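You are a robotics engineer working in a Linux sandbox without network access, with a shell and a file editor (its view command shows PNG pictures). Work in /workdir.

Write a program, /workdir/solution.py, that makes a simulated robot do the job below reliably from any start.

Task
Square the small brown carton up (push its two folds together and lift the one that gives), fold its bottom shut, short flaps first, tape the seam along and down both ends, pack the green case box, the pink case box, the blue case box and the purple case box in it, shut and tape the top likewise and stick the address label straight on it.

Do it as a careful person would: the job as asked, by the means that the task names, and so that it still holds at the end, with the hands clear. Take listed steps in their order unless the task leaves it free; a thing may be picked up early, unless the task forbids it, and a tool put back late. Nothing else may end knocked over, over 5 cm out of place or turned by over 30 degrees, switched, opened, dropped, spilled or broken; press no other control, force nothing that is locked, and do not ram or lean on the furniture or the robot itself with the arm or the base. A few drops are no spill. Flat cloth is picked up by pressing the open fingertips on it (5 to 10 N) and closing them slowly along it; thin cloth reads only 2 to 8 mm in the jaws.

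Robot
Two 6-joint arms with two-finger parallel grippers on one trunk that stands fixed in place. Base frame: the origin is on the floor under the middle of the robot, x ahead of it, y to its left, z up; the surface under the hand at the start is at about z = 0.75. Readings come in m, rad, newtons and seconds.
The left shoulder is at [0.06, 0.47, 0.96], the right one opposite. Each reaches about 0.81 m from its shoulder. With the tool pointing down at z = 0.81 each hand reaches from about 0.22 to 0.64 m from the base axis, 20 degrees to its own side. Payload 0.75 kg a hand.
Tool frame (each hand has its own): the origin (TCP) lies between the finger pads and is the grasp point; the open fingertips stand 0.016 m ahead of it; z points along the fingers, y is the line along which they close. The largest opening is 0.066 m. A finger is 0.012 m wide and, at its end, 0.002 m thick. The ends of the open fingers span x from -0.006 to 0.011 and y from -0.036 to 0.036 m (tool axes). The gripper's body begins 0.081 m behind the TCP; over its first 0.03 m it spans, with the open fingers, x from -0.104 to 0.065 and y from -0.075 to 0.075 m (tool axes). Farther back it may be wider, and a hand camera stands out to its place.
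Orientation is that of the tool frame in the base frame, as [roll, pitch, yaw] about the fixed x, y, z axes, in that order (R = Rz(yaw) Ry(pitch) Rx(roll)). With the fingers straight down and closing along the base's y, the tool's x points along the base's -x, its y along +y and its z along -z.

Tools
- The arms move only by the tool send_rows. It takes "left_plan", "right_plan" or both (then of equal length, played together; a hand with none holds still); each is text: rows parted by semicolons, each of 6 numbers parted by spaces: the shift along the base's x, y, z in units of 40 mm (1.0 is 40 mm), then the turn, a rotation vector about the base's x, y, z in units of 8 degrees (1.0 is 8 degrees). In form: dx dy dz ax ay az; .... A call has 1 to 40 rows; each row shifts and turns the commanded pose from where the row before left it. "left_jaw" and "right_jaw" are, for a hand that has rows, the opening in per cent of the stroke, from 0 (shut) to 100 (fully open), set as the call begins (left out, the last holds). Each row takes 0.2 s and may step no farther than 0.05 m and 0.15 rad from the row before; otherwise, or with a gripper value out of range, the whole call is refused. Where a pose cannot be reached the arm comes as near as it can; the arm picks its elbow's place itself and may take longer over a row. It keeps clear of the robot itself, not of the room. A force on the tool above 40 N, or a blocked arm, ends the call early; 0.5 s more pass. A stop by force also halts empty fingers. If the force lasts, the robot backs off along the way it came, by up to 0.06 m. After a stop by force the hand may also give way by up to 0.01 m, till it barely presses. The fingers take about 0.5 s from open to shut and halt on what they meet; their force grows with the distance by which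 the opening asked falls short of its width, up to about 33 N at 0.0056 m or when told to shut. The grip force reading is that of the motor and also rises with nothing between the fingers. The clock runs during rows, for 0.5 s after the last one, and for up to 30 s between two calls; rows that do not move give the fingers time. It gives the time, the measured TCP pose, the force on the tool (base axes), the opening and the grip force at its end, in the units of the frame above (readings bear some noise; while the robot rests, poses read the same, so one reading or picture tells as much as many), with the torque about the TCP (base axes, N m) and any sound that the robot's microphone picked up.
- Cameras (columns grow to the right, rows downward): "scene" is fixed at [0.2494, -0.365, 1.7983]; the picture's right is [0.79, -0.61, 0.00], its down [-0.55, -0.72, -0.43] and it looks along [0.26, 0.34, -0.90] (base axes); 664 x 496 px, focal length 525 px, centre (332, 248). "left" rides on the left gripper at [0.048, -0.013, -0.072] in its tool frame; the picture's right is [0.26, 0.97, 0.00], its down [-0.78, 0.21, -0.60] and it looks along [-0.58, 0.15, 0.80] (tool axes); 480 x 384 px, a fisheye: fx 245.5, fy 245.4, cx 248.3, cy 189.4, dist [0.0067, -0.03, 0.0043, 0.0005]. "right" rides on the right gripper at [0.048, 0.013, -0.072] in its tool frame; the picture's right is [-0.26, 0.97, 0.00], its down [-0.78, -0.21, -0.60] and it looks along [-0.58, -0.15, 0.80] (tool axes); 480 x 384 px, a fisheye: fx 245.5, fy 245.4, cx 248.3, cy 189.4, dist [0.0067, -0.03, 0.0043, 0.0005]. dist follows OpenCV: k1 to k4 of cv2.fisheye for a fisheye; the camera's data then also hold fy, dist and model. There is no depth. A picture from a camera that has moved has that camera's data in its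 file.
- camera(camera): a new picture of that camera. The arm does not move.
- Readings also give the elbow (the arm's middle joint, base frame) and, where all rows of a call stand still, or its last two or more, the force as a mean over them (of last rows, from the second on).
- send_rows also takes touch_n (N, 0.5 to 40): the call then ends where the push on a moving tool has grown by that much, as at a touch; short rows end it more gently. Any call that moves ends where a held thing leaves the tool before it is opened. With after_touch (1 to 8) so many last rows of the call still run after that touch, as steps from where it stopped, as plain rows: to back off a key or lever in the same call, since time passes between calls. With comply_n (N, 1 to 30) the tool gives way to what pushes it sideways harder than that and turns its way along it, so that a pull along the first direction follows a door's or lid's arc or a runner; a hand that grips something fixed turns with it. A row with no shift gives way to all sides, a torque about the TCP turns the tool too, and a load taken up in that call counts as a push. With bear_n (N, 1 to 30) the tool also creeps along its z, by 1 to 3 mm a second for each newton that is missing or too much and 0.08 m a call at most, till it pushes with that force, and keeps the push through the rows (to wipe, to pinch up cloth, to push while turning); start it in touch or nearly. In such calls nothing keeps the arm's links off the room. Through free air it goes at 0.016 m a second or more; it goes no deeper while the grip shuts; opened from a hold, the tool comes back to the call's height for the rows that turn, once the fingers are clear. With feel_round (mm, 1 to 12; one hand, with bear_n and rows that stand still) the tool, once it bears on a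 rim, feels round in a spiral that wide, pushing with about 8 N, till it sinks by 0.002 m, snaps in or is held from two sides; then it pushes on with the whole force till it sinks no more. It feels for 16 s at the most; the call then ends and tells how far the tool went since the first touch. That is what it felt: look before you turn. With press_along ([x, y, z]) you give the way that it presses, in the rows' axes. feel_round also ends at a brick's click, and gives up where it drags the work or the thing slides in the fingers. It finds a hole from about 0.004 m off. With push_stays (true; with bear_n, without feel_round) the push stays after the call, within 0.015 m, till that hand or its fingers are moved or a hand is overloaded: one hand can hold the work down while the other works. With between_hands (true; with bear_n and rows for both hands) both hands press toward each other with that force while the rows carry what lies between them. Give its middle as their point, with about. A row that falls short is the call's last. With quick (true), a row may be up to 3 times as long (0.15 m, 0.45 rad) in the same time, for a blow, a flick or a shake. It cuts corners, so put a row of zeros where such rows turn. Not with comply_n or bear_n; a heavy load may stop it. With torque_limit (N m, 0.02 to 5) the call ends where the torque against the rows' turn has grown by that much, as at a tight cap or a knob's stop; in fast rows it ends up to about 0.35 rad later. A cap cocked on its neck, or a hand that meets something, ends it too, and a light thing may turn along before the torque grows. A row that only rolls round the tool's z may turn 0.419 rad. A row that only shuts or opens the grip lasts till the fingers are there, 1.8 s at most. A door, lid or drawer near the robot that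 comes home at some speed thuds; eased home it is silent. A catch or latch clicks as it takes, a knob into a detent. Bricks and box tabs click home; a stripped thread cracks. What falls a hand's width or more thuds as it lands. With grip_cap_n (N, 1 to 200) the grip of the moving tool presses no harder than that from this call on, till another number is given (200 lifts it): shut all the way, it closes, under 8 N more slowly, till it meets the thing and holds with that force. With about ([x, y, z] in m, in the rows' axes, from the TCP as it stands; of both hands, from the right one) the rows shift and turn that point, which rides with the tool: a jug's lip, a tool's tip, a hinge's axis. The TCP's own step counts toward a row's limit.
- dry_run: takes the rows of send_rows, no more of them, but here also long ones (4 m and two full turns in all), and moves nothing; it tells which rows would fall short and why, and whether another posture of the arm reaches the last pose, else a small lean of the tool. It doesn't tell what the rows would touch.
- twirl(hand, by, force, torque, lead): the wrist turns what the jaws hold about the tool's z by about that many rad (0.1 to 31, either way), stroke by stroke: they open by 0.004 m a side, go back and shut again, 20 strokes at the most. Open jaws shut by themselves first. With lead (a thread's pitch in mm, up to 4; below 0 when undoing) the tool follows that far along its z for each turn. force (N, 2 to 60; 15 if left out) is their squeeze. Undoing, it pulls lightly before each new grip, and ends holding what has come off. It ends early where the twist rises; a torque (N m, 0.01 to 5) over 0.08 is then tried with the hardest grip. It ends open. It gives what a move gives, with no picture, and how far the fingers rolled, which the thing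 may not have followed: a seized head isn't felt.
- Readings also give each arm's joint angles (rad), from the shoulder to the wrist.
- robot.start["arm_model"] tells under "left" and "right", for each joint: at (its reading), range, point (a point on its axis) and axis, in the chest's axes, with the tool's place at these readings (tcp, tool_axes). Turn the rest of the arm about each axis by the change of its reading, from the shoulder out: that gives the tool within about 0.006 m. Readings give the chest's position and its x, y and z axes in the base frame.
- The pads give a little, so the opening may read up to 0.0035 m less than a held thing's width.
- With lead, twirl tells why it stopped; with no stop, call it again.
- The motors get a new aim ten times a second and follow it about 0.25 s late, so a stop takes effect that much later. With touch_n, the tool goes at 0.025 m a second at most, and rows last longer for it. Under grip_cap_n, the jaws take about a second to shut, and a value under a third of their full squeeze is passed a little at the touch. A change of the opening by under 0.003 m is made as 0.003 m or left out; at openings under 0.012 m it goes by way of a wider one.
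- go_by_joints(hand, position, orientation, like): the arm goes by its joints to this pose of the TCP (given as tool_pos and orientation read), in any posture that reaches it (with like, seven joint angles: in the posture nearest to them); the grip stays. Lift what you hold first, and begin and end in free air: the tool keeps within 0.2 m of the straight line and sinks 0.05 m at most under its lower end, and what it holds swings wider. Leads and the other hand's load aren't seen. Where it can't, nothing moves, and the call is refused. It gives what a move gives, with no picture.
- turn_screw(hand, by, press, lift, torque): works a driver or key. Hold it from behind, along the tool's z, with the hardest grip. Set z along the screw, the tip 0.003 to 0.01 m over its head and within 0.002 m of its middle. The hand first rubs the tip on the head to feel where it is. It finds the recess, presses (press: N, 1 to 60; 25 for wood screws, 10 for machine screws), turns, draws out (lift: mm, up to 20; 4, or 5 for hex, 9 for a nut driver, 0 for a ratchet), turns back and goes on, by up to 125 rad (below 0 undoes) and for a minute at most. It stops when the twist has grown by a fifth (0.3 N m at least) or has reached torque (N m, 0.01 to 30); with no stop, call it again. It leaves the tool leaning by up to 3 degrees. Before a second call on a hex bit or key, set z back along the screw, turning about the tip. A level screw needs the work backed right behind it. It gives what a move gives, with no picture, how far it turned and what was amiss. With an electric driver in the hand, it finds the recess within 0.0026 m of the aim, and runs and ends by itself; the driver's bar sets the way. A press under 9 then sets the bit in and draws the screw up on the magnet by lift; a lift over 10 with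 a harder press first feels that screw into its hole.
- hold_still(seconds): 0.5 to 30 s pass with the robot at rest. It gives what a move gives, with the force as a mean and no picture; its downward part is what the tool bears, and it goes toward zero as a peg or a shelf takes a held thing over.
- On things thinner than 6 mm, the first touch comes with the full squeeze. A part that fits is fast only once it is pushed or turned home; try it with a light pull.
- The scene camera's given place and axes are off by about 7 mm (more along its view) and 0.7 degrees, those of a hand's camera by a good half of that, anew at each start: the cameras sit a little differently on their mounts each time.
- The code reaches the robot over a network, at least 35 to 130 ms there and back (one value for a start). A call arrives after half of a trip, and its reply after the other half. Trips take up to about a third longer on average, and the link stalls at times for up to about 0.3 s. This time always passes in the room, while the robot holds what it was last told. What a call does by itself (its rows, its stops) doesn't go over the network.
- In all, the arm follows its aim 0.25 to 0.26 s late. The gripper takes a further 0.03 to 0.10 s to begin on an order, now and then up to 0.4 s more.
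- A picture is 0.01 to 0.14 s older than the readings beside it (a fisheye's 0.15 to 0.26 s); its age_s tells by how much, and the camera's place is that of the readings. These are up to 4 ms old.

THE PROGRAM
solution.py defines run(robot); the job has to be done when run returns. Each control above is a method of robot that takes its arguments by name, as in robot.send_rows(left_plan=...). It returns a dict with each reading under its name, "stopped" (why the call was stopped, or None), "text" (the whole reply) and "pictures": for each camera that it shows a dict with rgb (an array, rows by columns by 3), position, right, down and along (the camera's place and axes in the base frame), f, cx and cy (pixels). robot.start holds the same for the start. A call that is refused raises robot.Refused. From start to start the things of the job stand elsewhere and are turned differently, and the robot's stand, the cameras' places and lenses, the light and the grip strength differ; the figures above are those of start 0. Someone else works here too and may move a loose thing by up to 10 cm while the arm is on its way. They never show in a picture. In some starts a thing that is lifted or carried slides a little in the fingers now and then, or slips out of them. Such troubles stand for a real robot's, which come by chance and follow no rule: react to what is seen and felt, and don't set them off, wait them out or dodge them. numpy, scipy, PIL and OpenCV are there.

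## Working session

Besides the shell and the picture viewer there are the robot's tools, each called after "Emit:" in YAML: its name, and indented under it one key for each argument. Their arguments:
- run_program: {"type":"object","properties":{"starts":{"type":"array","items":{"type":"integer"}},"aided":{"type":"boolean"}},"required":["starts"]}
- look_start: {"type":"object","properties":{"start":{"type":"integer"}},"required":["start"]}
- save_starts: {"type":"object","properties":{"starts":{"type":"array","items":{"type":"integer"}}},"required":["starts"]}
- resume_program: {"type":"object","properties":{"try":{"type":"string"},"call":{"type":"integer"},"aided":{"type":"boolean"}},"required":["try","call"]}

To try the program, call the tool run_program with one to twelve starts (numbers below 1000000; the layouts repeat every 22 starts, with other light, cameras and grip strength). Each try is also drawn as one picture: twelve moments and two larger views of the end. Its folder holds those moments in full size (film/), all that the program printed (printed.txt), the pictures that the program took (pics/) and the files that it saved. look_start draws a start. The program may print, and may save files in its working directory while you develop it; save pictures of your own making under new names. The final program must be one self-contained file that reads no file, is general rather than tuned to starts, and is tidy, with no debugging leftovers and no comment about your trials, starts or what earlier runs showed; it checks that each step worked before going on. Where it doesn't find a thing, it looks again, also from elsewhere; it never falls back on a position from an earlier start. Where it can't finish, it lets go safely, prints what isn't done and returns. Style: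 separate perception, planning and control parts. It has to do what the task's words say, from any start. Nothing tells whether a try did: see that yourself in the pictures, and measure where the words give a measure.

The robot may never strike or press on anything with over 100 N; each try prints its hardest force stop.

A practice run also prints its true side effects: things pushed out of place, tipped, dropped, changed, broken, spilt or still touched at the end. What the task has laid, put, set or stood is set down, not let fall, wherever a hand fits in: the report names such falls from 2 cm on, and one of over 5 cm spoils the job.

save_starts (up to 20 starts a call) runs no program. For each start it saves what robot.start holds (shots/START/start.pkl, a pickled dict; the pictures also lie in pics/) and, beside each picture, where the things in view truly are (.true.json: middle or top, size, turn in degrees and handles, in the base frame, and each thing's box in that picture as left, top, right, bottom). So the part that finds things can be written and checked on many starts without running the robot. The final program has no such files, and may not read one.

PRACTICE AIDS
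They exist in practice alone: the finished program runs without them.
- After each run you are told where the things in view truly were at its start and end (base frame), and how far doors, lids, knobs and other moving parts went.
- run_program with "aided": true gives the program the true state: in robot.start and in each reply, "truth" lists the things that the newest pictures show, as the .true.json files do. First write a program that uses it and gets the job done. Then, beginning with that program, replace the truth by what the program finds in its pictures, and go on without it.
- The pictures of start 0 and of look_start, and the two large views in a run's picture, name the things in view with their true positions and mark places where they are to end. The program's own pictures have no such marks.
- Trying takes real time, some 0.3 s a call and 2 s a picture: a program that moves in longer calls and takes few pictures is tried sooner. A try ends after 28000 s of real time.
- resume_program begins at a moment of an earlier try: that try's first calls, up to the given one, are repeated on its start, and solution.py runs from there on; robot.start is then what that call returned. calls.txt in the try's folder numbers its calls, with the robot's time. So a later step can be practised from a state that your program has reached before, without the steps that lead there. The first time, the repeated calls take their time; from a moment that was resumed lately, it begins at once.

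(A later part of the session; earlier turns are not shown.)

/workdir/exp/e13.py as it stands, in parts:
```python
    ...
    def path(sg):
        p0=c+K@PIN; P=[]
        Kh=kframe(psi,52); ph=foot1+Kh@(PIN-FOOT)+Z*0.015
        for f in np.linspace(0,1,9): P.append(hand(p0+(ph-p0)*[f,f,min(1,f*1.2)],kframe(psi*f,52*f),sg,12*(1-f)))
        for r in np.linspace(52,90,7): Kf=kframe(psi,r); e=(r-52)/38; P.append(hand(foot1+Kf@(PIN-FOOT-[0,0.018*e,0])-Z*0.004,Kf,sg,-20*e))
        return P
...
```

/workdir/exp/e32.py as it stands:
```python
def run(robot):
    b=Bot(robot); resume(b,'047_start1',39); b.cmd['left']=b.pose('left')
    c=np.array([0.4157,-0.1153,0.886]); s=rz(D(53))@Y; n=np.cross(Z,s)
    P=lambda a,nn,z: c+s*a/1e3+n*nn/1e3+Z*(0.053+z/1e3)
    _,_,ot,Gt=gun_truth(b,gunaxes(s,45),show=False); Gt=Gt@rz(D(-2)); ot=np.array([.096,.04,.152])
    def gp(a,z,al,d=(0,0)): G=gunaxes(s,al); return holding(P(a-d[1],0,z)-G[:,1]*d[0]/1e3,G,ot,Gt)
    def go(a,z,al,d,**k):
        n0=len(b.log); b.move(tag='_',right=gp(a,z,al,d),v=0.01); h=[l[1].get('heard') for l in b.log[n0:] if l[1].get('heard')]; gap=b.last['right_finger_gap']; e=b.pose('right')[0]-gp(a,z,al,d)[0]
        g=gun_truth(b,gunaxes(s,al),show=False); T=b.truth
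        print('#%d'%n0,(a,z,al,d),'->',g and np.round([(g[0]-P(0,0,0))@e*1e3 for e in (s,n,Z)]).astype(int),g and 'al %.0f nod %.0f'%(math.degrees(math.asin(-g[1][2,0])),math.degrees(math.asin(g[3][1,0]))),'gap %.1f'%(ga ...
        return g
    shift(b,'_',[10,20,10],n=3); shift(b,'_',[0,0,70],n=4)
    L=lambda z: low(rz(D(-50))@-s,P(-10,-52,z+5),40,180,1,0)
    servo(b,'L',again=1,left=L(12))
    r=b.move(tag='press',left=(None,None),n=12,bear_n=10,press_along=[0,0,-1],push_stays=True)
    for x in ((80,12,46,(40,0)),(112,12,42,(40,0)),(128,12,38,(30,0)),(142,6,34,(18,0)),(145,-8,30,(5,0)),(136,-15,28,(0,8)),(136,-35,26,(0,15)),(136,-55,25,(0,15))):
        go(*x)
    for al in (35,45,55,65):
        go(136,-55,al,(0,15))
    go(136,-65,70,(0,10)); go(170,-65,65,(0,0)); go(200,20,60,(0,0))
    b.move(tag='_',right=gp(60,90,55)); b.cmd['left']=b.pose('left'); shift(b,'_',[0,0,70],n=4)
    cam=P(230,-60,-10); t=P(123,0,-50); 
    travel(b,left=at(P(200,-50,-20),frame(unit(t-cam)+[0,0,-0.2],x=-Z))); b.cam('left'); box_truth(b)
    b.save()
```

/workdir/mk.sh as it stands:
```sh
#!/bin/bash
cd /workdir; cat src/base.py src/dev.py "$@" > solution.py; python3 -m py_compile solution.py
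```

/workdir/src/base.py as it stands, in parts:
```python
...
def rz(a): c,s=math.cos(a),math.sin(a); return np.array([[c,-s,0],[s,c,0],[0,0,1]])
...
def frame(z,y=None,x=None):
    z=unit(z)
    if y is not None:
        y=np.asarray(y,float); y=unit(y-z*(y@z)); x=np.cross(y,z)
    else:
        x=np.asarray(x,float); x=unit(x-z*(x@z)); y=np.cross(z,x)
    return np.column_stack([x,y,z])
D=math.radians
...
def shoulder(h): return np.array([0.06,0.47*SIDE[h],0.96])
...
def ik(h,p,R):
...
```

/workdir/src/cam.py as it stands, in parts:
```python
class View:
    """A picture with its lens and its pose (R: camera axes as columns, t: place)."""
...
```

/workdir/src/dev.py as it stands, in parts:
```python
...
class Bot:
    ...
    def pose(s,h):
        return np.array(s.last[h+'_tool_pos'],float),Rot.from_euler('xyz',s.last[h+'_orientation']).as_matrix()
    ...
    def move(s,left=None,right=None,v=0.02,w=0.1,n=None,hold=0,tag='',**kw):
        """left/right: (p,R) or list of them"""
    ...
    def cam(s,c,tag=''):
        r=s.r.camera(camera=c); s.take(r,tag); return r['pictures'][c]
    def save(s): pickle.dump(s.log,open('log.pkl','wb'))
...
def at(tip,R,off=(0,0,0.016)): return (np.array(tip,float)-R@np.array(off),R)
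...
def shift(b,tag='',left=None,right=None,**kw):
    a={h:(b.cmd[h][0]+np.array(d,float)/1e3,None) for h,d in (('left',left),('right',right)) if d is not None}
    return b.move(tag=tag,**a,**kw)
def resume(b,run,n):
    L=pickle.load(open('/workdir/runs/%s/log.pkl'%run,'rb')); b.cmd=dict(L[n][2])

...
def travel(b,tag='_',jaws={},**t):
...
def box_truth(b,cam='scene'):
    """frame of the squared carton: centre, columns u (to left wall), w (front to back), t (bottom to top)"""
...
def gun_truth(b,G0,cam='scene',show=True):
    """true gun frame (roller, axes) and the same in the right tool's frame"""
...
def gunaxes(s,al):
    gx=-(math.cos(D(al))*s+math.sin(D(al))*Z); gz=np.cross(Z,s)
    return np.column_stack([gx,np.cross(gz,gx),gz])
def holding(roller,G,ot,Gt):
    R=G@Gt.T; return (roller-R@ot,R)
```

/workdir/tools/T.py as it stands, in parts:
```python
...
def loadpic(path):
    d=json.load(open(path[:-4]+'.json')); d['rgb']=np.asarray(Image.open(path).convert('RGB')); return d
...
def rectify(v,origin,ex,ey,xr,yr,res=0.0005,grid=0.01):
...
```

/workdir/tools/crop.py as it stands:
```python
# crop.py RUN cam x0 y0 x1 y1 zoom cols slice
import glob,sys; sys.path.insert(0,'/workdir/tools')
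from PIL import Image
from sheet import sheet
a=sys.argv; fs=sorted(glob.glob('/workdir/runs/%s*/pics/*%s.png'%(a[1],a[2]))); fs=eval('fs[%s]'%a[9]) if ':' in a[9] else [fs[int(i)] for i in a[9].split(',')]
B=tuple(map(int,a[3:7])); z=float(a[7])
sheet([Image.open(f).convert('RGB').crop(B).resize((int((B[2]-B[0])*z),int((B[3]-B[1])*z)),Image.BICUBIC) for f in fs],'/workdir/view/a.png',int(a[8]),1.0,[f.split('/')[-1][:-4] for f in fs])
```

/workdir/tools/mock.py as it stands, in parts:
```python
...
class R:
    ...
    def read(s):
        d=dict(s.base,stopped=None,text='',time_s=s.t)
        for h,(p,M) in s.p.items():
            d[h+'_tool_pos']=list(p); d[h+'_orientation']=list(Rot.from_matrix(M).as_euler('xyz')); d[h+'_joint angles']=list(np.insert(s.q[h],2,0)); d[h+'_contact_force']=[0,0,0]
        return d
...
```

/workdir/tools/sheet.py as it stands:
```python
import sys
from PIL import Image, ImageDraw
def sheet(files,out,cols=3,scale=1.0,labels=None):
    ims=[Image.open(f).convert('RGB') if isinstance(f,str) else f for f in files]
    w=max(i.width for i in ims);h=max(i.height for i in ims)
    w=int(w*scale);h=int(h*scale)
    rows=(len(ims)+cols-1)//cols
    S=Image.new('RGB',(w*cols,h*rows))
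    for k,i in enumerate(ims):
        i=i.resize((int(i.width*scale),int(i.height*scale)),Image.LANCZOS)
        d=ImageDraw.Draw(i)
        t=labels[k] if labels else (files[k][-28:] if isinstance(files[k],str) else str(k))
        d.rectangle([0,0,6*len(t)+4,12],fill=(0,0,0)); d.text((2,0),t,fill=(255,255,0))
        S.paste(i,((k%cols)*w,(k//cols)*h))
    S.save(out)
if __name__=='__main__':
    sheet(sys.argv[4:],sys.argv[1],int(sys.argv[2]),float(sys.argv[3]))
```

Emit:
resume_program:
  try: "049_start1"
  call: 227

```text
start 1: the program ran to its end; ended at 280 s after 6 calls; force stops 0; side effects: order gun is still touched; picture: runs/050_start1/film.png
truly, at the start (base frame, m): green case box middle [0.346, 0.102, 0.769], turned -41.0 degrees; small brown carton inside top [0.435, -0.085, 0.838], turned -90.0 degrees; pink case box middle [0.376, 0.24, 0.769], turned 170.0 degrees; blue case box middle [0.487, 0.139, 0.769], turned 90.0 degrees; purple case box middle [0.692, -0.273, 0.769], turned -83.0 degrees; address label middle [0.625, 0.16, 0.825], turned -90.0 degrees; small brown carton back bottom flap middle [0.386, -0.255, 0.762], turned to 0.0 degrees (shut 90.0, open 0.0); small brown carton front bottom flap middle [0.386, -0.085, 0.752], turned to 0.0 degrees (shut 90.0, open 0.0); small brown carton back wall middle [0.48, -0.255, 0.762], turned to 178.0 degrees (shut 90.0, open 0.0); small brown carton left bottom flap middle [0.39, -0.05, 0.759], turned to 0.0 degrees (shut 90.0, open 0.0); small brown carton left wall middle [0.48, -0.05, 0.759], turned to 2.0 degrees (shut 90.0, open 0.0); small brown carton back top flap middle [0.574, -0.255, 0.762], turned to 0.0 degrees (shut 90.0, open 0.0); small brown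 carton front top flap middle [0.574, -0.085, 0.752], turned to 0.0 degrees (shut 90.0, open 0.0); small brown carton left top flap middle [0.57, -0.05, 0.759], turned to 0.0 degrees (shut 90.0, open 0.0); red tape gun middle [0.499, -0.503, 0.779], turned 5.0 degrees; label feeder middle [0.651, 0.16, 0.787], turned -90.0 degrees
truly, at the end (base frame, m): small brown carton middle [0.4, -0.21, 0.886], turned -33.0 degrees; green case box middle [0.346, 0.102, 0.769], turned -41.0 degrees; small brown carton inside top [0.448, -0.137, 0.931], turned -33.0 degrees; pink case box middle [0.376, 0.24, 0.769], turned 170.0 degrees; blue case box middle [0.487, 0.139, 0.769], turned 90.0 degrees; purple case box middle [0.692, -0.273, 0.769], turned -83.0 degrees; address label middle [0.625, 0.16, 0.825], turned -90.0 degrees; red tape gun middle [0.329, -0.057, 1.143], turned -58.0 degrees; small brown carton left wall middle [0.344, -0.07, 0.886], turned to 91.0 degrees (shut 90.0, open 0.0); small brown carton left bottom flap middle [0.381, -0.093, 0.933], turned to 90.0 degrees (shut 90.0, open 0.0); small brown carton left top flap middle [0.345, -0.071, 0.796], turned to 1.2 degrees (shut 90.0, open 0.0); small brown carton back bottom flap middle [0.469, -0.099, 0.936], turned to 90.3 degrees (shut 90.0, open 0.0); small brown carton back wall middle [0.493, -0.063, 0.886], turned to 89.0 degrees (shut 90.0, open 0.0); small brown carton front bottom flap middle [0.424, -0.174, 0.937], turned to 90.1 degrees (shut 90.0, open 0.0); small brown carton back top flap middle [0.489, -0.068, 0.792], turned to 7.7 degrees (shut 90.0, open 0.0); small brown carton right bottom flap middle [0.512, -0.18, 0.933], turned to 90.0 degrees (shut 90.0, open 0.0)
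truly, parts that move: small brown carton back bottom flap turns from 90 (shut) to 0 (open) degrees: 0 at the start, 0 to 90.3 on the way, 90.3 at the end; small brown carton front bottom flap turns from 90 (shut) to 0 (open) degrees: 0 at the start, 0 to 90.1 on the way, 90.1 at the end; small brown carton back wall turns from 90 (shut) to 0 (open) degrees: 178 at the start, 89 to 178 on the way, 89 at the end; small brown carton left bottom flap turns from 90 (shut) to 0 (open) degrees: 0 at the start, 0 to 90 on the way, 90 at the end; small brown carton left wall turns from 90 (shut) to 0 (open) degrees: 2 at the start, 2 to 91 on the way, 91 at the end; small brown carton back top flap turns from 90 (shut) to 0 (open) degrees: 0 at the start, 0 to 15 on the way, 7.7 at the end; small brown carton front top flap turns from 90 (shut) to 0 (open) degrees: 0 at the start, 0 to 0.1 on the way, 0.1 at the end; small brown carton left top flap turns from 90 (shut) to 0 (open) degrees: 0 at the start, 0 to 1.2 on the way, 1.2 at the end
```

```bash
cd /workdir; python3 tools/crop.py 050 left 0 0 480 384 1.3 3 "-3:"
```

```text
(no output)
```

View /workdir/view/a.png

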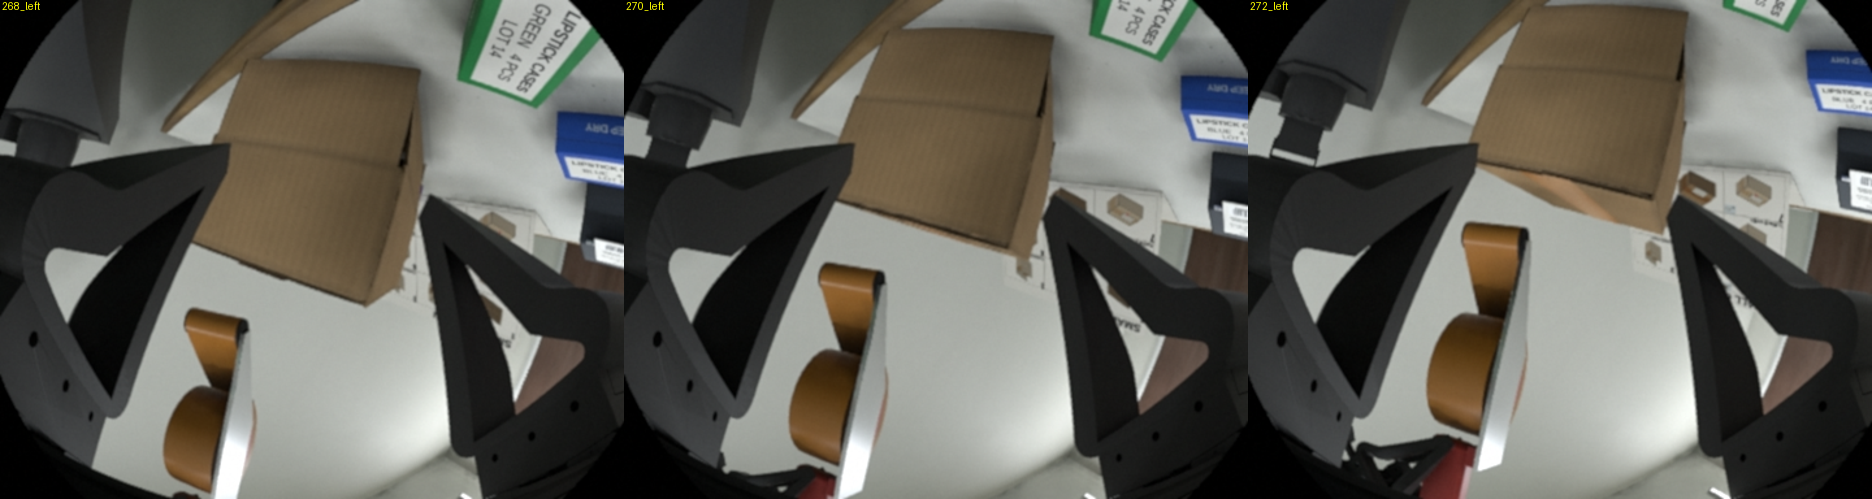

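```bash
cd /workdir; python3 - <<'E'
import glob,sys; sys.path.insert(0,'tools')
from PIL import Image
from sheet import sheet
ims=[]
for r,ks in (('048',(-5,-4,-3,-2,-1)),('049',(-11,-10,-5,-4,-3))):
    fs=sorted(glob.glob('runs/%s_start1/pics/*scene.png'%r))
    ims+=[Image.open(fs[k]).convert('RGB').crop((220,220,400,380)).resize((378,336),Image.BICUBIC) for k in ks]
sheet(ims,'view/a.png',5,1.0,[str(i) for i in range(10)])
E
```

```text
(no output)
```

View /workdir/view/a.png

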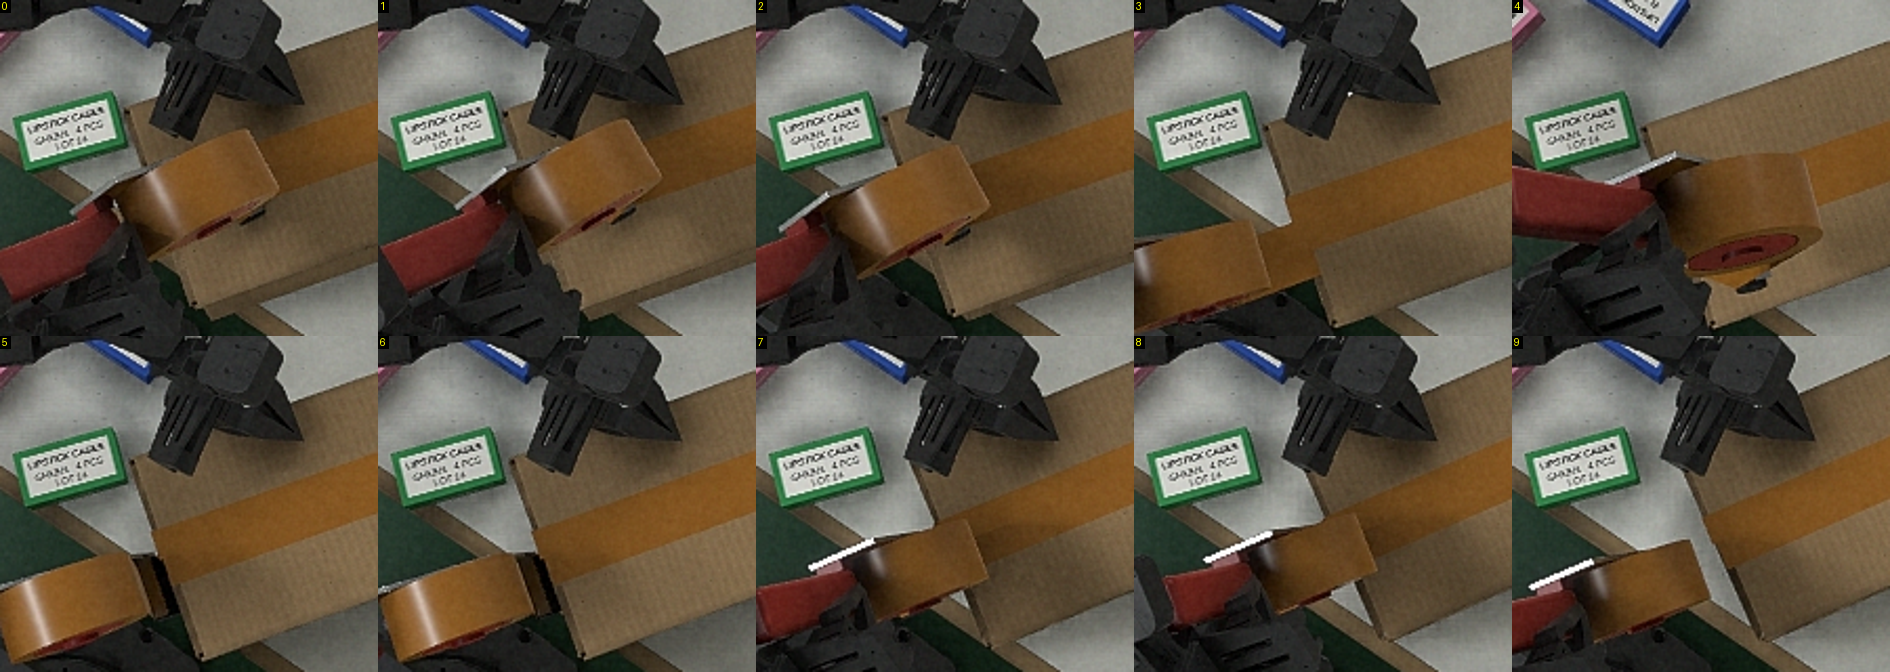

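```bash
cd /workdir; cat > exp/e34.py <<'E'
def run(robot):
    b=Bot(robot); resume(b,'049_start1',12)
    c=np.array([0.4157,-0.1153,0.886]); s=rz(D(53))@Y; n=np.cross(Z,s)
    P=lambda a,nn,z: c+s*a/1e3+n*nn/1e3+Z*(0.053+z/1e3)
    G=gunaxes(s,38); Gt=b.cmd['right'][1].T@G; ot=np.array([.096,.04,.152])
    def gp(a,z,al,d=(0,0)): G=gunaxes(s,al); return holding(P(a-d[1],-5,z)-G[:,1]*d[0]/1e3,G,ot,Gt)
    def go(a,z,al,d=(0,0),**k):
        n0=len(b.log); b.move(tag='_',right=gp(a,z,al,d),v=0.01,**k); h=[l[1].get('heard') for l in b.log[n0:] if l[1].get('heard')]; gap=b.last['right_finger_gap']; e=b.pose('right')[0]-gp(a,z,al,d)[0]; F=np.array(b.last['right_contact_force'])
        g=gun_truth(b,gunaxes(s,al),show=False); T=b.truth
        print('#%d'%n0,(a,z,al,d),'->',g and np.round([(g[0]-P(0,0,0))@e*1e3 for e in (s,n,Z)]).astype(int),g and 'al %.0f nod %.0f'%(math.degrees(math.asin(-g[1][2,0])),math.degrees(math.asin(g[3][1,0]))),'e',np.round([e@u*1e3 for u in (s,n,Z)]).astype(int),'F %.0f %.0f'%(F@s,F[2]),h,T['small brown carton']['centre'])
        return g
    b.move(tag='press',left=(None,None),n=8,bear_n=18,press_along=[0,0,-1],push_stays=True)
    for x in ((128,12,32,(15,0)),(140,14,28,(5,0)),(146,14,25),(142,6,25)): go(*x)
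    k=dict(bear_n=5,press_along=list(-s))
    go(142,6,25,n=10,**k)
    for z in (-10,-25,-40): go(142,z,25,**k)
    for a in (160,175,190,205,220,235): go(a,-40,25)
    go(200,20,50); b.move(tag='_',right=gp(60,90,55)); b.cmd['left']=b.pose('left'); shift(b,'_',[0,0,70],n=4,left_jaw=100)
    travel(b,left=at(P(200,0,-10),frame(-s-Z*0.5,x=Z))); b.cam('left'); box_truth(b)
    b.save()
E
./mk.sh exp/e34.py; python3 tools/mock.py 049 12 | grep '!!\|rror'
```

```text
(no output)
```

Emit:
resume_program:
  try: "049_start1"
  call: 198
  aided: true

```text
start 1: the program ran to its end; ended at 278 s after 36 calls; force stops 1, the hardest at 40 N; side effects: order gun is still touched; picture: runs/051_start1/film.png
truly, at the start (base frame, m): green case box middle [0.346, 0.102, 0.769], turned -41.0 degrees; small brown carton inside top [0.435, -0.085, 0.838], turned -90.0 degrees; pink case box middle [0.376, 0.24, 0.769], turned 170.0 degrees; blue case box middle [0.487, 0.139, 0.769], turned 90.0 degrees; purple case box middle [0.692, -0.273, 0.769], turned -83.0 degrees; address label middle [0.625, 0.16, 0.825], turned -90.0 degrees; small brown carton back bottom flap middle [0.386, -0.255, 0.762], turned to 0.0 degrees (shut 90.0, open 0.0); small brown carton front bottom flap middle [0.386, -0.085, 0.752], turned to 0.0 degrees (shut 90.0, open 0.0); small brown carton back wall middle [0.48, -0.255, 0.762], turned to 178.0 degrees (shut 90.0, open 0.0); small brown carton left bottom flap middle [0.39, -0.05, 0.759], turned to 0.0 degrees (shut 90.0, open 0.0); small brown carton left wall middle [0.48, -0.05, 0.759], turned to 2.0 degrees (shut 90.0, open 0.0); small brown carton back top flap middle [0.574, -0.255, 0.762], turned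 to 0.0 degrees (shut 90.0, open 0.0); small brown carton front top flap middle [0.574, -0.085, 0.752], turned to 0.0 degrees (shut 90.0, open 0.0); small brown carton left top flap middle [0.57, -0.05, 0.759], turned to 0.0 degrees (shut 90.0, open 0.0); red tape gun middle [0.499, -0.503, 0.779], turned 5.0 degrees; label feeder middle [0.651, 0.16, 0.787], turned -90.0 degrees
truly, at the end (base frame, m): small brown carton middle [0.351, -0.164, 0.886], turned -38.0 degrees; green case box middle [0.346, 0.102, 0.769], turned -41.0 degrees; small brown carton inside top [0.404, -0.095, 0.931], turned -38.0 degrees; pink case box middle [0.376, 0.24, 0.769], turned 170.0 degrees; blue case box middle [0.487, 0.139, 0.769], turned 90.0 degrees; purple case box middle [0.692, -0.273, 0.769], turned -83.0 degrees; address label middle [0.625, 0.16, 0.825], turned -90.0 degrees; small brown carton back bottom flap middle [0.429, -0.059, 0.937], turned to 90.3 degrees (shut 90.0, open 0.0); red tape gun middle [0.338, -0.067, 1.145], turned -78.0 degrees; small brown carton back wall middle [0.455, -0.025, 0.886], turned to 89.0 degrees (shut 90.0, open 0.0); small brown carton left bottom flap middle [0.342, -0.045, 0.933], turned to 90.0 degrees (shut 90.0, open 0.0); small brown carton front bottom flap middle [0.377, -0.13, 0.937], turned to 90.1 degrees (shut 90.0, open 0.0); small brown carton right bottom flap middle [0.464, -0.144, 0.933], turned to 90.0 degrees (shut 90.0, open 0.0); small brown carton left wall middle [0.307, -0.019, 0.886], turned to 91.0 degrees (shut 90.0, open 0.0); small brown carton right wall middle [0.499, -0.17, 0.886], turned to 91.0 degrees (shut 90.0, open 0.0); small brown carton left top flap middle [0.308, -0.02, 0.796], turned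 to 1.4 degrees (shut 90.0, open 0.0)
truly, parts that move: small brown carton back bottom flap turns from 90 (shut) to 0 (open) degrees: 0 at the start, 0 to 90.3 on the way, 90.3 at the end; small brown carton front bottom flap turns from 90 (shut) to 0 (open) degrees: 0 at the start, 0 to 90.1 on the way, 90.1 at the end; small brown carton back wall turns from 90 (shut) to 0 (open) degrees: 178 at the start, 89 to 178 on the way, 89 at the end; small brown carton left bottom flap turns from 90 (shut) to 0 (open) degrees: 0 at the start, 0 to 90 on the way, 90 at the end; small brown carton left wall turns from 90 (shut) to 0 (open) degrees: 2 at the start, 2 to 91 on the way, 91 at the end; small brown carton back top flap turns from 90 (shut) to 0 (open) degrees: 0 at the start, 0 to 17.4 on the way, 6.9 at the end; small brown carton front top flap turns from 90 (shut) to 0 (open) degrees: 0 at the start, 0 to 0 on the way, 0 at the end; small brown carton left top flap turns from 90 (shut) to 0 (open) degrees: 0 at the start, 0 to 1.4 on the way, 1.4 at the end
press  #1 t253 | L 459 -75 944 e(6 -4 -25) r(-3 -2 1) F(8 -6 19) g0.0 
#2 (128, 12, 32, (15, 0)) -> [116   0  11] al 24 nod -4 e [ 0  0 -4] F -8 0 [] [0.369, -0.179, 0.886]
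#4 (140, 14, 28, (5, 0)) -> [136   6  -6] al 27 nod 2 e [  0   2 -14] F -12 -6 [] [0.372, -0.176, 0.886]
#6 (146, 14, 25, (0, 0)) -> [141   6  -7] al 25 nod 2 e [  0   2 -17] F -12 -6 [] [0.372, -0.176, 0.886]
#8 (142, 6, 25, (0, 0)) -> [139   5  -9] al 24 nod 2 e [  2   1 -13] F 3 -1 [] [0.372, -0.176, 0.886]
#10 (142, 6, 25, (0, 0)) -> [134   5 -33] al 26 nod 4 e [ -3   2 -33] F 17 -4 [] [0.372, -0.175, 0.886]
#12 (142, -10, 25, (0, 0)) -> [136   6 -44] al 27 nod 5 e [ -5   3 -26] F 14 -3 [] [0.373, -0.175, 0.886]
#14 (142, -25, 25, (0, 0)) -> [135   7 -54] al 27 nod 5 e [ -6   4 -20] F 12 -1 [] [0.374, -0.174, 0.886]
#16 (142, -40, 25, (0, 0)) -> [134   7 -64] al 28 nod 5 e [ -8   5 -14] F 9 -1 [] [0.374, -0.173, 0.886]
#18 (160, -40, 25, (0, 0)) -> [137   6 -63] al 27 nod 5 e [-22   1 -15] F -12 -4 [] [0.375, -0.172, 0.886]
#20 (175, -40, 25, (0, 0)) -> [153   8 -63] al 27 nod 5 e [-21   1 -15] F -13 -5 [] [0.375, -0.172, 0.886]
#22 (190, -40, 25, (0, 0)) -> [168   8 -63] al 27 nod 5 e [-21   1 -15] F -12 -3 [] [0.376, -0.171, 0.886]
#24 (205, -40, 25, (0, 0)) -> [183   6 -64] al 27 nod 5 e [-21   1 -16] F -15 -4 [] [0.376, -0.171, 0.886]
#26 (220, -40, 25, (0, 0)) -> [199   6 -65] al 27 nod 5 e [-20   1 -17] F -15 -5 ['snap'] [0.376, -0.171, 0.886]
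#28 (235, -40, 25, (0, 0)) -> [212   4 -66] al 27 nod 5 e [-21   0 -18] F -17 -6 [] [0.376, -0.171, 0.886]
#30 (200, 20, 50, (0, 0)) -> [185   5 -16] al 51 nod 5 e [-14  -5 -33] F 13 0 [] [0.376, -0.171, 0.886]
  STOP stopped in row 6 (left hand): the force on the tool passed its limit at 40 N (the readings are from after the stop); the commanded pose is now the measured one
   K [403 -94 886] psi 52 t [-0.  0. -1.] th [91.0] bb90 fb90 lb90 lt1 rb90
```

```bash
cd /workdir; cat tools/T.py; python3 - <<'E'
import glob,json,numpy as np
out=[]
for f in glob.glob('runs/*/pics/*right.json')+glob.glob('shots/*/pics/*right.json'):
    if 'true' in f: continue
    j=json.load(open(f))
    if '_start1/' not in f: continue
    p=np.array(j['position']); o=np.array([0.644,-0.541,0.79]); d=np.linalg.norm(o-p); 
    out.append((round(d,3),round(float(np.dot((o-p)/d,j['along'])),2),np.round(p,2).tolist(),f))
for o in sorted(out)[:12]: print(o)
E
```

```text
import sys,json,pickle,glob,os
sys.path.insert(0,'/workdir/tools')
for f in ['base','cam']: exec(open(f'/workdir/src/{f}.py').read())
from PIL import Image
from sheet import sheet
np.set_printoptions(precision=4,suppress=True,linewidth=170)
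def loadpic(path):
    d=json.load(open(path[:-4]+'.json')); d['rgb']=np.asarray(Image.open(path).convert('RGB')); return d
def truth(s):
    T={}
    for k in (s%22,s%22+22,s):
      for c in ['scene','left','right']:
        f=f'/workdir/shots/{k}/pics/000_{c}.true.json'
        if os.path.exists(f):
          for t in json.load(open(f))['things']: T[t['name']]=t
    return T
def draw(v,segs,img=None,scale=2,col=(255,0,0)):
    if img is None: img=cv2.resize(v.rgb,None,fx=scale,fy=scale,interpolation=cv2.INTER_CUBIC)
    for a,b in segs:
        P=np.linspace(a,b,12)
        if (((P-v.t)@v.R)[:,2]<0.005).any(): continue
        uv=(v.project(P)+0.5)*scale-0.5
        cv2.polylines(img,[np.round(uv*8).astype(np.int32)],False,col,1,cv2.LINE_AA,3)
    return img
def boxsegs(c,size,yaw,top=True):
    R=rz(D(yaw)); h=np.array(size)/2
    P=[np.array(c)+R@(h*[a,b,1]) for a,b in [(1,1),(1,-1),(-1,-1),(-1,1)]]
    return [(P[i],P[(i+1)%4]) for i in range(4)]
def rectify(v,origin,ex,ey,xr,yr,res=0.0005,grid=0.01):
    xs=np.arange(xr[0],xr[1],res); ys=np.arange(yr[1],yr[0],-res)
    X,Y=np.meshgrid(xs,ys); P=np.array(origin)+X[...,None]*np.array(ex)+Y[...,None]*np.array(ey)
    uv=v.project(P).astype(np.float32); im=cv2.remap(v.rgb,uv[...,0],uv[...,1],cv2.INTER_CUBIC)
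    if grid:
        o=im.copy()
        for x in np.arange(math.ceil(xr[0]/grid)*grid,xr[1],grid):
            i=int(round((x-xr[0])/res)); big=round(x/grid)%5==0; cv2.line(o,(i,0),(i,len(ys)),(0,0,255) if big else (0,255,255),1)
            if big: cv2.putText(im,'%d'%round(x*1e3),(i+2,24),0,0.4,(0,0,255));cv2.putText(o,'%d'%round(x*1e3),(i+2,24),0,0.4,(0,0,255))
        for y in np.arange(math.ceil(yr[0]/grid)*grid,yr[1],grid):
            j=int(round((yr[1]-y)/res)); big=round(y/grid)%5==0; cv2.line(o,(0,j),(len(xs),j),(0,0,255) if big else (0,255,255),1)
            if big: cv2.putText(im,'%d'%round(y*1e3),(2,j-2),0,0.4,(0,0,255));cv2.putText(o,'%d'%round(y*1e3),(2,j-2),0,0.4,(0,0,255))
        im=cv2.addWeighted(im,0.75,o,0.25,0)
    return im
(np.float64(0.155), 0.97, [0.57, -0.6, 0.91], 'runs/003_start1/pics/018_right.json')
(np.float64(0.172), 0.98, [0.53, -0.49, 0.91], 'runs/003_start1/pics/011_right.json')
(np.float64(0.178), 0.97, [0.59, -0.43, 0.92], 'runs/003_start1/pics/014_right.json')
(np.float64(0.205), 0.02, [0.47, -0.45, 0.83], 'runs/005_start1/pics/038_right.json')
(np.float64(0.208), 0.39, [0.45, -0.54, 0.86], 'runs/044_start1/pics/162_right.json')
(np.float64(0.212), 0.75, [0.49, -0.63, 0.9], 'runs/003_start1/pics/020_right.json')
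(np.float64(0.219), 0.12, [0.47, -0.42, 0.85], 'runs/005_start1/pics/016_right.json')
(np.float64(0.219), 0.99, [0.51, -0.49, 0.95], 'runs/003_start1/pics/009_right.json')
(np.float64(0.235), -0.44, [0.47, -0.4, 0.87], 'runs/021_start1/pics/074_right.json')
(np.float64(0.246), 0.78, [0.41, -0.52, 0.85], 'runs/009_start1/pics/025_right.json')
(np.float64(0.247), 0.77, [0.41, -0.52, 0.85], 'runs/009_start1/pics/007_right.json')
(np.float64(0.264), 0.98, [0.38, -0.51, 0.8], 'runs/009_start1/pics/052_right.json')
```

```bash
cd /workdir; python3 - <<'E'
exec(open('tools/T.py').read())
ims=[]
G=rz(D(5)); o=np.array([0.499,-0.503,0.779])+G@[0.1415,-0.0505,0]
for f,z in (('018',0.803),('011',0.803),('014',0.803)):
    v=View(loadpic('runs/003_start1/pics/%s_right.png'%f))
    ims.append(Image.fromarray(rectify(v,[o[0],o[1],z],G[:,0],G[:,1],(-0.09,0.05),(-0.05,0.09),res=0.00025)))
sheet(ims,'view/a.png',3,1.0,['a','b','c'])
E
```

```text
(no output)
```

View /workdir/view/a.png

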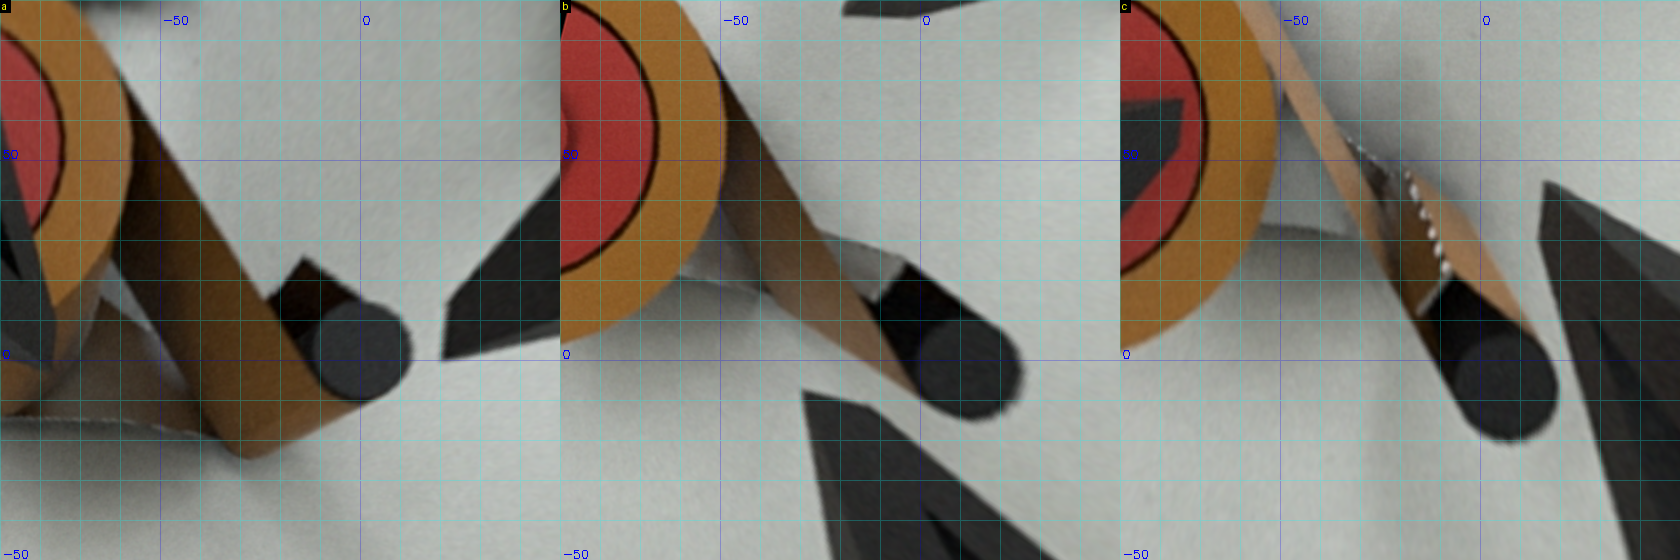

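```bash
cd /workdir; cat > exp/e35.py <<'E'
def run(robot):
    b=Bot(robot); resume(b,'051_start1',-1)
    c=np.array([0.403,-0.094,0.886]); s=rz(D(52))@Y; n=np.cross(Z,s)
    P=lambda a,nn,z: c+s*a/1e3+n*nn/1e3+Z*(0.053+z/1e3)
    b.cmd['left']=b.pose('left'); b.move(tag='_',left=(np.array([0.35,0.25,1.05]),None))
    b.cmd['right']=b.pose('right'); shift(b,'_',None,[0,0,30])
    R=b.pose('right')[1]; Gt=np.array(pickle.load(open('/workdir/view/Gt.pkl','rb'))); ot=np.array([.096,.04,.152])
    def gp(a,nn,z,al): return holding(P(a,nn,z),gunaxes(s,al),ot,Gt)
    def go(a,nn,z,al,**k):
        n0=len(b.log); b.move(tag='_',right=gp(a,nn,z,al),v=0.015,**k); h=[l[1].get('heard') for l in b.log[n0:] if l[1].get('heard')]; e=b.pose('right')[0]-gp(a,nn,z,al)[0]; F=np.array(b.last['right_contact_force'])
        g=gun_truth(b,gunaxes(s,al),show=False); T=b.truth
        print('#%d'%n0,(a,nn,z,al),'->',g and np.round([(g[0]-P(0,0,0))@e*1e3 for e in (s,n,Z)]).astype(int),g and 'al %.0f nod %.0f'%(math.degrees(math.asin(-g[1][2,0])),math.degrees(math.asin(g[3][1,0]))),'e',np.round([e@u*1e3 for u in (s,n,Z)]).astype(int),'F %.0f %.0f'%(F@s,F[2]),h,T['small brown carton']['centre'])
    go(-90,58,60,80)
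    for x in ((-90,58,40,112),(-90,58,-15,112),(-60,58,-15,112),(-30,58,-15,100),(0,58,-15,90),(30,58,-15,80),(60,58,-15,70),(60,58,150,70)): go(*x)
    go(-90,-58,60,70)
    for x in ((-90,-58,20,70),(-70,-58,12,70),(-45,-58,6,70),(-20,-58,0,70),(5,-58,-6,70),(30,-58,-12,70),(55,-58,-20,70),(55,-58,50,70),(55,-58,80,70),(55,-58,110,70),(55,-58,140,70),(-150,-58,140,70)): go(*x)
    b.save()
E
python3 - <<'E'
exec(open('/workdir/tools/geo.py').read())
L=pickle.load(open('/workdir/runs/049_start1/log.pkl','rb')); s=rz(D(53))@Y
pickle.dump(L[12][2]['right'][1].T@gunaxes(s,38),open('/workdir/view/Gt.pkl','wb')); print(L[12][2]['right'][1].T@gunaxes(s,38))
E
./mk.sh exp/e35.py; python3 tools/mock.py 051 -1 | grep '!!\|rror'; tail -1 runs/051_start1/calls.txt
```

```text
[[ 0.5814  0.0563  0.8117]
 [ 0.0529 -0.9981  0.0314]
 [ 0.8119  0.0247 -0.5833]]
   !! out of reach right 2 of 2 [ 65  28  29 -25  88  -2]
   !! out of reach right 2 of 2 [ 65  28  29 -25  88  -2]
   !! out of reach right 14 of 14 [ 65  28  29 -25  88  -2]
234 277.9 s camera
```

```bash
cd /workdir; python3 - <<'E'
s=open('exp/e35.py').read()
s=s.replace("go(-90,58,60,80)","go(-20,58,60,80)").replace("(-90,58,40,112),(-90,58,-15,112),(-60,58,-15,112),(-30,58,-15,100),(0,58,-15,90),(30,58,-15,80),(60,58,-15,70),(60,58,150,70)","(-20,58,40,112),(-20,58,-10,112),(10,58,-10,112),(35,58,-10,100),(60,58,-10,90),(85,58,-10,80),(105,58,-12,70),(105,58,150,60)").replace("(-150,-58,140,70)","(200,0,140,50)").replace("(55,-58,110,70),(55,-58,140,70)","(55,-58,110,65),(55,-58,140,60)")
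open('exp/e35.py','w').write(s)
E
./mk.sh exp/e35.py; python3 tools/mock.py 051 -1 | grep '!!\|rror'
```

```text
   !! out of reach right 2 of 3 [ 67  33  19 -27  93  -5]
   !! out of reach right 2 of 2 [ 67  33  19 -27  93  -5]
   !! out of reach right 13 of 13 [ 67  33  19 -27  93  -5]
```

```bash
cd /workdir; python3 - <<'E'
s=open('exp/e35.py').read()
s=s.replace("(-20,58,40,112),(-20,58,-10,112),(10,58,-10,112),(35,58,-10,100),(60,58,-10,90),(85,58,-10,80),(105,58,-12,70)","(10,58,30,105),(10,58,-10,110),(40,58,-10,110),(65,58,-10,100),(90,58,-10,90),(110,58,-12,80)").replace("go(-90,-58,60,70)","go(-90,-58,60,60)").replace(",70),(-70",",60),(-70").replace("12,70),(-45,-58,6,70),(-20,-58,0,70),(5,-58,-6,70),(30,-58,-12,70),(55,-58,-20,70),(55,-58,50,70),(55,-58,80,70),(55,-58,110,65)","12,60),(-45,-58,6,60),(-20,-58,0,60),(5,-58,-6,60),(30,-58,-12,60),(55,-58,-20,60),(55,-58,50,60),(55,-58,80,60),(55,-58,110,60)")
open('exp/e35.py','w').write(s)
E
./mk.sh exp/e35.py; python3 tools/mock.py 051 -1 | grep '!!\|rror'
```

```text
   !! out of reach right 2 of 2 [ 72  31  30 -37  89  -1]
   !! out of reach right 2 of 2 [ 72  31  30 -37  89  -1]
   !! out of reach right 13 of 13 [ 72  31  30 -37  89  -1]
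```

```bash
cd /workdir; python3 - <<'E'
exec(open('/workdir/tools/geo.py').read())
c=np.array([0.403,-0.094,0.886]); s=rz(D(52))@Y; n=np.cross(Z,s)
P=lambda a,nn,z: c+s*a/1e3+n*nn/1e3+Z*(0.053+z/1e3)
Gt=np.array(pickle.load(open('/workdir/view/Gt.pkl','rb'))); ot=np.array([.096,.04,.152])
for x in ((-20,58,60,80),(10,58,30,105),(10,58,-10,110),(105,58,150,60),(-90,-58,60,60),(-90,-58,20,60),(55,-58,80,60),(55,-58,140,60),(200,0,140,50)):
    p,R=holding(P(*x[:3]),gunaxes(s,x[3]),ot,Gt); w=p-0.2*R[:,2]; print(x,np.round(w,2),round(np.linalg.norm(w-shoulder('right')),3),[np.degrees(q).astype(int) for q in ik('right',p,R)])
E
```

```text
(-20, 58, 60, 80) [ 0.28 -0.23  1.34] 0.501 [array([47, -4, 79, -7, 68, -9]), array([ 47,  -4,  79, 172, -68, 170])]
(10, 58, 30, 105) [ 0.37 -0.3   1.29] 0.487 [array([ 28,   0,  84,  25,  68, -25]), array([  28,    0,   84, -154,  -68,  154])]
(10, 58, -10, 110) [ 0.39 -0.32  1.24] 0.462 [array([ 24,   1,  91,  33,  64, -32]), array([  24,    1,   91, -146,  -64,  147])]
(105, 58, 150, 60) [ 0.09 -0.08  1.4 ] 0.587 [array([ 85,  15,  40, -43, 100,   3])]
(-90, -58, 60, 60) [ 0.31 -0.11  1.31] 0.562 [array([ 54,  18,  55, -28,  69,  -8]), array([ 54,  18,  55, 151, -69, 171])]
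(-90, -58, 20, 60) [ 0.31 -0.11  1.27] 0.538 [array([ 54,  16,  66, -30,  62,  -4])]
(55, -58, 80, 60) [ 0.2  -0.02  1.33] 0.598 [array([ 72,  31,  30, -37,  89,  -1])]
(55, -58, 140, 60) [ 0.2  -0.02  1.39] 0.636 []
(200, 0, 140, 50) [0.01 0.05 1.36] 0.66 []
```

```bash
cd /workdir; python3 - <<'E'
s=open('exp/e35.py').read()
s=s.replace("(55,-58,50,60),(55,-58,80,60),(55,-58,110,60),(55,-58,140,60),(200,0,140,50)","(55,-40,50,55),(55,-30,80,50),(55,-20,110,45),(55,-10,140,40),(180,60,100,35)").replace("(10,58,30,105),(10,58,-10,110),(40,58,-10,110)","(-20,58,30,105),(-20,58,-10,112),(10,58,-10,112),(40,58,-10,108)")
open('exp/e35.py','w').write(s)
E
./mk.sh exp/e35.py; python3 tools/mock.py 051 -1 | grep '!!\|rror'
```

```text
(no output)
```

Emit:
resume_program:
  try: "051_start1"
  call: 234
  aided: true

```text
start 1: the program ran to its end; ended at 318 s after 46 calls; force stops 1, the hardest at 40 N; side effects: order gun is still touched; picture: runs/052_start1/film.png
truly, at the start (base frame, m): green case box middle [0.346, 0.102, 0.769], turned -41.0 degrees; small brown carton inside top [0.435, -0.085, 0.838], turned -90.0 degrees; pink case box middle [0.376, 0.24, 0.769], turned 170.0 degrees; blue case box middle [0.487, 0.139, 0.769], turned 90.0 degrees; purple case box middle [0.692, -0.273, 0.769], turned -83.0 degrees; address label middle [0.625, 0.16, 0.825], turned -90.0 degrees; small brown carton back bottom flap middle [0.386, -0.255, 0.762], turned to 0.0 degrees (shut 90.0, open 0.0); small brown carton front bottom flap middle [0.386, -0.085, 0.752], turned to 0.0 degrees (shut 90.0, open 0.0); small brown carton back wall middle [0.48, -0.255, 0.762], turned to 178.0 degrees (shut 90.0, open 0.0); small brown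 carton left bottom flap middle [0.39, -0.05, 0.759], turned to 0.0 degrees (shut 90.0, open 0.0); small brown carton left wall middle [0.48, -0.05, 0.759], turned to 2.0 degrees (shut 90.0, open 0.0); small brown carton back top flap middle [0.574, -0.255, 0.762], turned to 0.0 degrees (shut 90.0, open 0.0); small brown carton front top flap middle [0.574, -0.085, 0.752], turned to 0.0 degrees (shut 90.0, open 0.0); small brown carton left top flap middle [0.57, -0.05, 0.759], turned to 0.0 degrees (shut 90.0, open 0.0); red tape gun middle [0.499, -0.503, 0.779], turned 5.0 degrees; label feeder middle [0.651, 0.16, 0.787], turned -90.0 degrees
truly, at the end (base frame, m): small brown carton middle [0.345, -0.135, 0.886], turned -36.0 degrees; green case box middle [0.349, 0.106, 0.769], turned -36.0 degrees; small brown carton inside top [0.396, -0.064, 0.931], turned -36.0 degrees; pink case box middle [0.376, 0.24, 0.769], turned 170.0 degrees; blue case box middle [0.487, 0.139, 0.769], turned 90.0 degrees; purple case box middle [0.692, -0.273, 0.769], turned -83.0 degrees; address label middle [0.625, 0.16, 0.825], turned -90.0 degrees; red tape gun middle [0.141, 0.007, 1.16], turned -85.0 degrees; small brown carton left bottom flap middle [0.331, -0.017, 0.933], turned to 90.0 degrees (shut 90.0, open 0.0); small brown carton left wall middle [0.296, 0.008, 0.886], turned to 91.0 degrees (shut 90.0, open 0.0); small brown carton back bottom flap middle [0.419, -0.027, 0.937], turned to 90.3 degrees (shut 90.0, open 0.0); small brown carton back wall middle [0.444, 0.008, 0.886], turned to 89.0 degrees (shut 90.0, open 0.0); small brown carton front bottom flap middle [0.37, -0.1, 0.937], turned to 90.1 degrees (shut 90.0, open 0.0); small brown carton left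 top flap middle [0.297, 0.007, 0.796], turned to 1.4 degrees (shut 90.0, open 0.0); small brown carton back top flap middle [0.441, 0.003, 0.793], turned to 7.0 degrees (shut 90.0, open 0.0); small brown carton right bottom flap middle [0.458, -0.11, 0.933], turned to 90.0 degrees (shut 90.0, open 0.0)
truly, parts that move: small brown carton back bottom flap turns from 90 (shut) to 0 (open) degrees: 0 at the start, 0 to 90.3 on the way, 90.3 at the end; small brown carton front bottom flap turns from 90 (shut) to 0 (open) degrees: 0 at the start, 0 to 90.1 on the way, 90.1 at the end; small brown carton back wall turns from 90 (shut) to 0 (open) degrees: 178 at the start, 89 to 178 on the way, 89 at the end; small brown carton left bottom flap turns from 90 (shut) to 0 (open) degrees: 0 at the start, 0 to 90 on the way, 90 at the end; small brown carton left wall turns from 90 (shut) to 0 (open) degrees: 2 at the start, 2 to 91 on the way, 91 at the end; small brown carton back top flap turns from 90 (shut) to 0 (open) degrees: 0 at the start, 0 to 17.4 on the way, 7 at the end; small brown carton front top flap turns from 90 (shut) to 0 (open) degrees: 0 at the start, -0.9 to 0 on the way, -0.4 at the end; small brown carton left top flap turns from 90 (shut) to 0 (open) degrees: 0 at the start, 0 to 1.4 on the way, 1.4 at the end
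#3 (-20, 58, 60, 80) -> [-17 133  67] al 63 nod 4 e [-2 -5 -9] F -1 4 [] [0.346, -0.134, 0.886]
#5 (-20, 58, 30, 105) -> [-28 131  48] al 63 nod 3 e [-5  2  0] F 3 -6 [] [0.346, -0.134, 0.886]
#7 (-20, 58, -10, 112) -> [-29 127  14] al 59 nod 3 e [-3  0  5] F -1 1 [] [0.346, -0.134, 0.886]
#9 (10, 58, -10, 112) -> [  2 126   0] al 57 nod 3 e [ -7  -4 -11] F -7 -1 [] [0.346, -0.134, 0.886]
#11 (40, 58, -10, 108) -> [ 32 132   2] al 59 nod 3 e [ -5  -4 -10] F -5 -0 [] [0.346, -0.134, 0.886]
#13 (65, 58, -10, 100) -> [ 61 127  -2] al 63 nod 4 e [ -5  -5 -10] F -2 0 [] [0.346, -0.134, 0.886]
#15 (90, 58, -10, 90) -> [ 89 137  -7] al 64 nod 4 e [ -2  -1 -15] F -1 -10 [] [0.346, -0.134, 0.886]
#17 (110, 58, -12, 80) -> [111 139  -1] al 64 nod 3 e [-1  3 -3] F -4 -10 [] [0.346, -0.134, 0.886]
#19 (105, 58, 150, 60) -> [108 134 162] al 51 nod 3 e [-2 -1 -1] F -8 -17 [] [0.346, -0.134, 0.886]
#21 (-90, -58, 60, 60) -> [-83  21  65] al 52 nod 3 e [-1  2 -5] F 1 -13 [] [0.346, -0.134, 0.886]
#23 (-90, -58, 20, 60) -> [-86  18  16] al 51 nod 3 e [ -2  -5 -16] F 1 5 [] [0.346, -0.134, 0.886]
#25 (-70, -58, 12, 60) -> [-74  20  16] al 50 nod 3 e [ -6  -3 -10] F 1 5 [] [0.345, -0.134, 0.886]
#27 (-45, -58, 6, 60) -> [-53  21  16] al 49 nod 2 e [-7 -3 -5] F 1 7 [] [0.345, -0.134, 0.886]
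#29 (-20, -58, 0, 60) -> [-27  24  17] al 49 nod 2 e [-6  0  1] F -1 4 [] [0.345, -0.134, 0.886]
#31 (5, -58, -6, 60) -> [-4 26 17] al 49 nod 2 e [-7  2  7] F -2 1 [] [0.345, -0.134, 0.886]
#33 (30, -58, -12, 60) -> [33 53 18] al 42 nod 3 e [-6  2  0] F -6 -4 [] [0.345, -0.135, 0.886]
#35 (55, -58, -20, 60) -> [64 68 19] al 38 nod 2 e [-4  3  0] F -5 -5 [] [0.345, -0.135, 0.886]
#37 (55, -40, 50, 55) -> [73 83 82] al 36 nod 2 e [-3  0 -4] F -7 -12 [] [0.345, -0.135, 0.886]
#39 (55, -30, 80, 50) -> [ 79  91 110] al 34 nod 2 e [-1 -1 -2] F -9 -14 [] [0.345, -0.135, 0.886]
#41 (55, -20, 110, 45) -> [ 81 100 135] al 30 nod 2 e [ 0 -1 -4] F -10 -14 [] [0.345, -0.135, 0.886]
#43 (55, -10, 140, 40) -> [ 84 110 164] al 27 nod 1 e [ 1 -3 -5] F -11 -15 [] [0.345, -0.135, 0.886]
#45 (180, 60, 100, 35) -> [208 179 124] al 23 nod 1 e [ 0 -3 -2] F -15 -13 [] [0.345, -0.135, 0.886]
```

```bash
cd /workdir; python3 - <<'E'
s=open('exp/e35.py').read()
s=s.replace("'051_start1'","'047_start1'").replace("[0.403,-0.094,0.886]); s=rz(D(52))","[0.413,-0.110,0.886]); s=rz(D(54))")
s=s.replace("b.move(tag='_',left=(np.array([0.35,0.25,1.05]),None))","shift(b,'_',[10,25,10],n=3); b.move(tag='_',left=(np.array([0.48,0.2,1.0]),None))")
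open('exp/e35.py','w').write(s)
E
./mk.sh exp/e35.py; python3 tools/mock.py 047 -1 | grep '!!\|rror'; tail -1 runs/047_start1/calls.txt
```

```text
   !! out of reach right 2 of 2 [ 86  44  17 -46 102  10]
   !! out of reach right 1 of 19 [ 43  -5  80  -3  67 -16]
211 258.2 s camera
```

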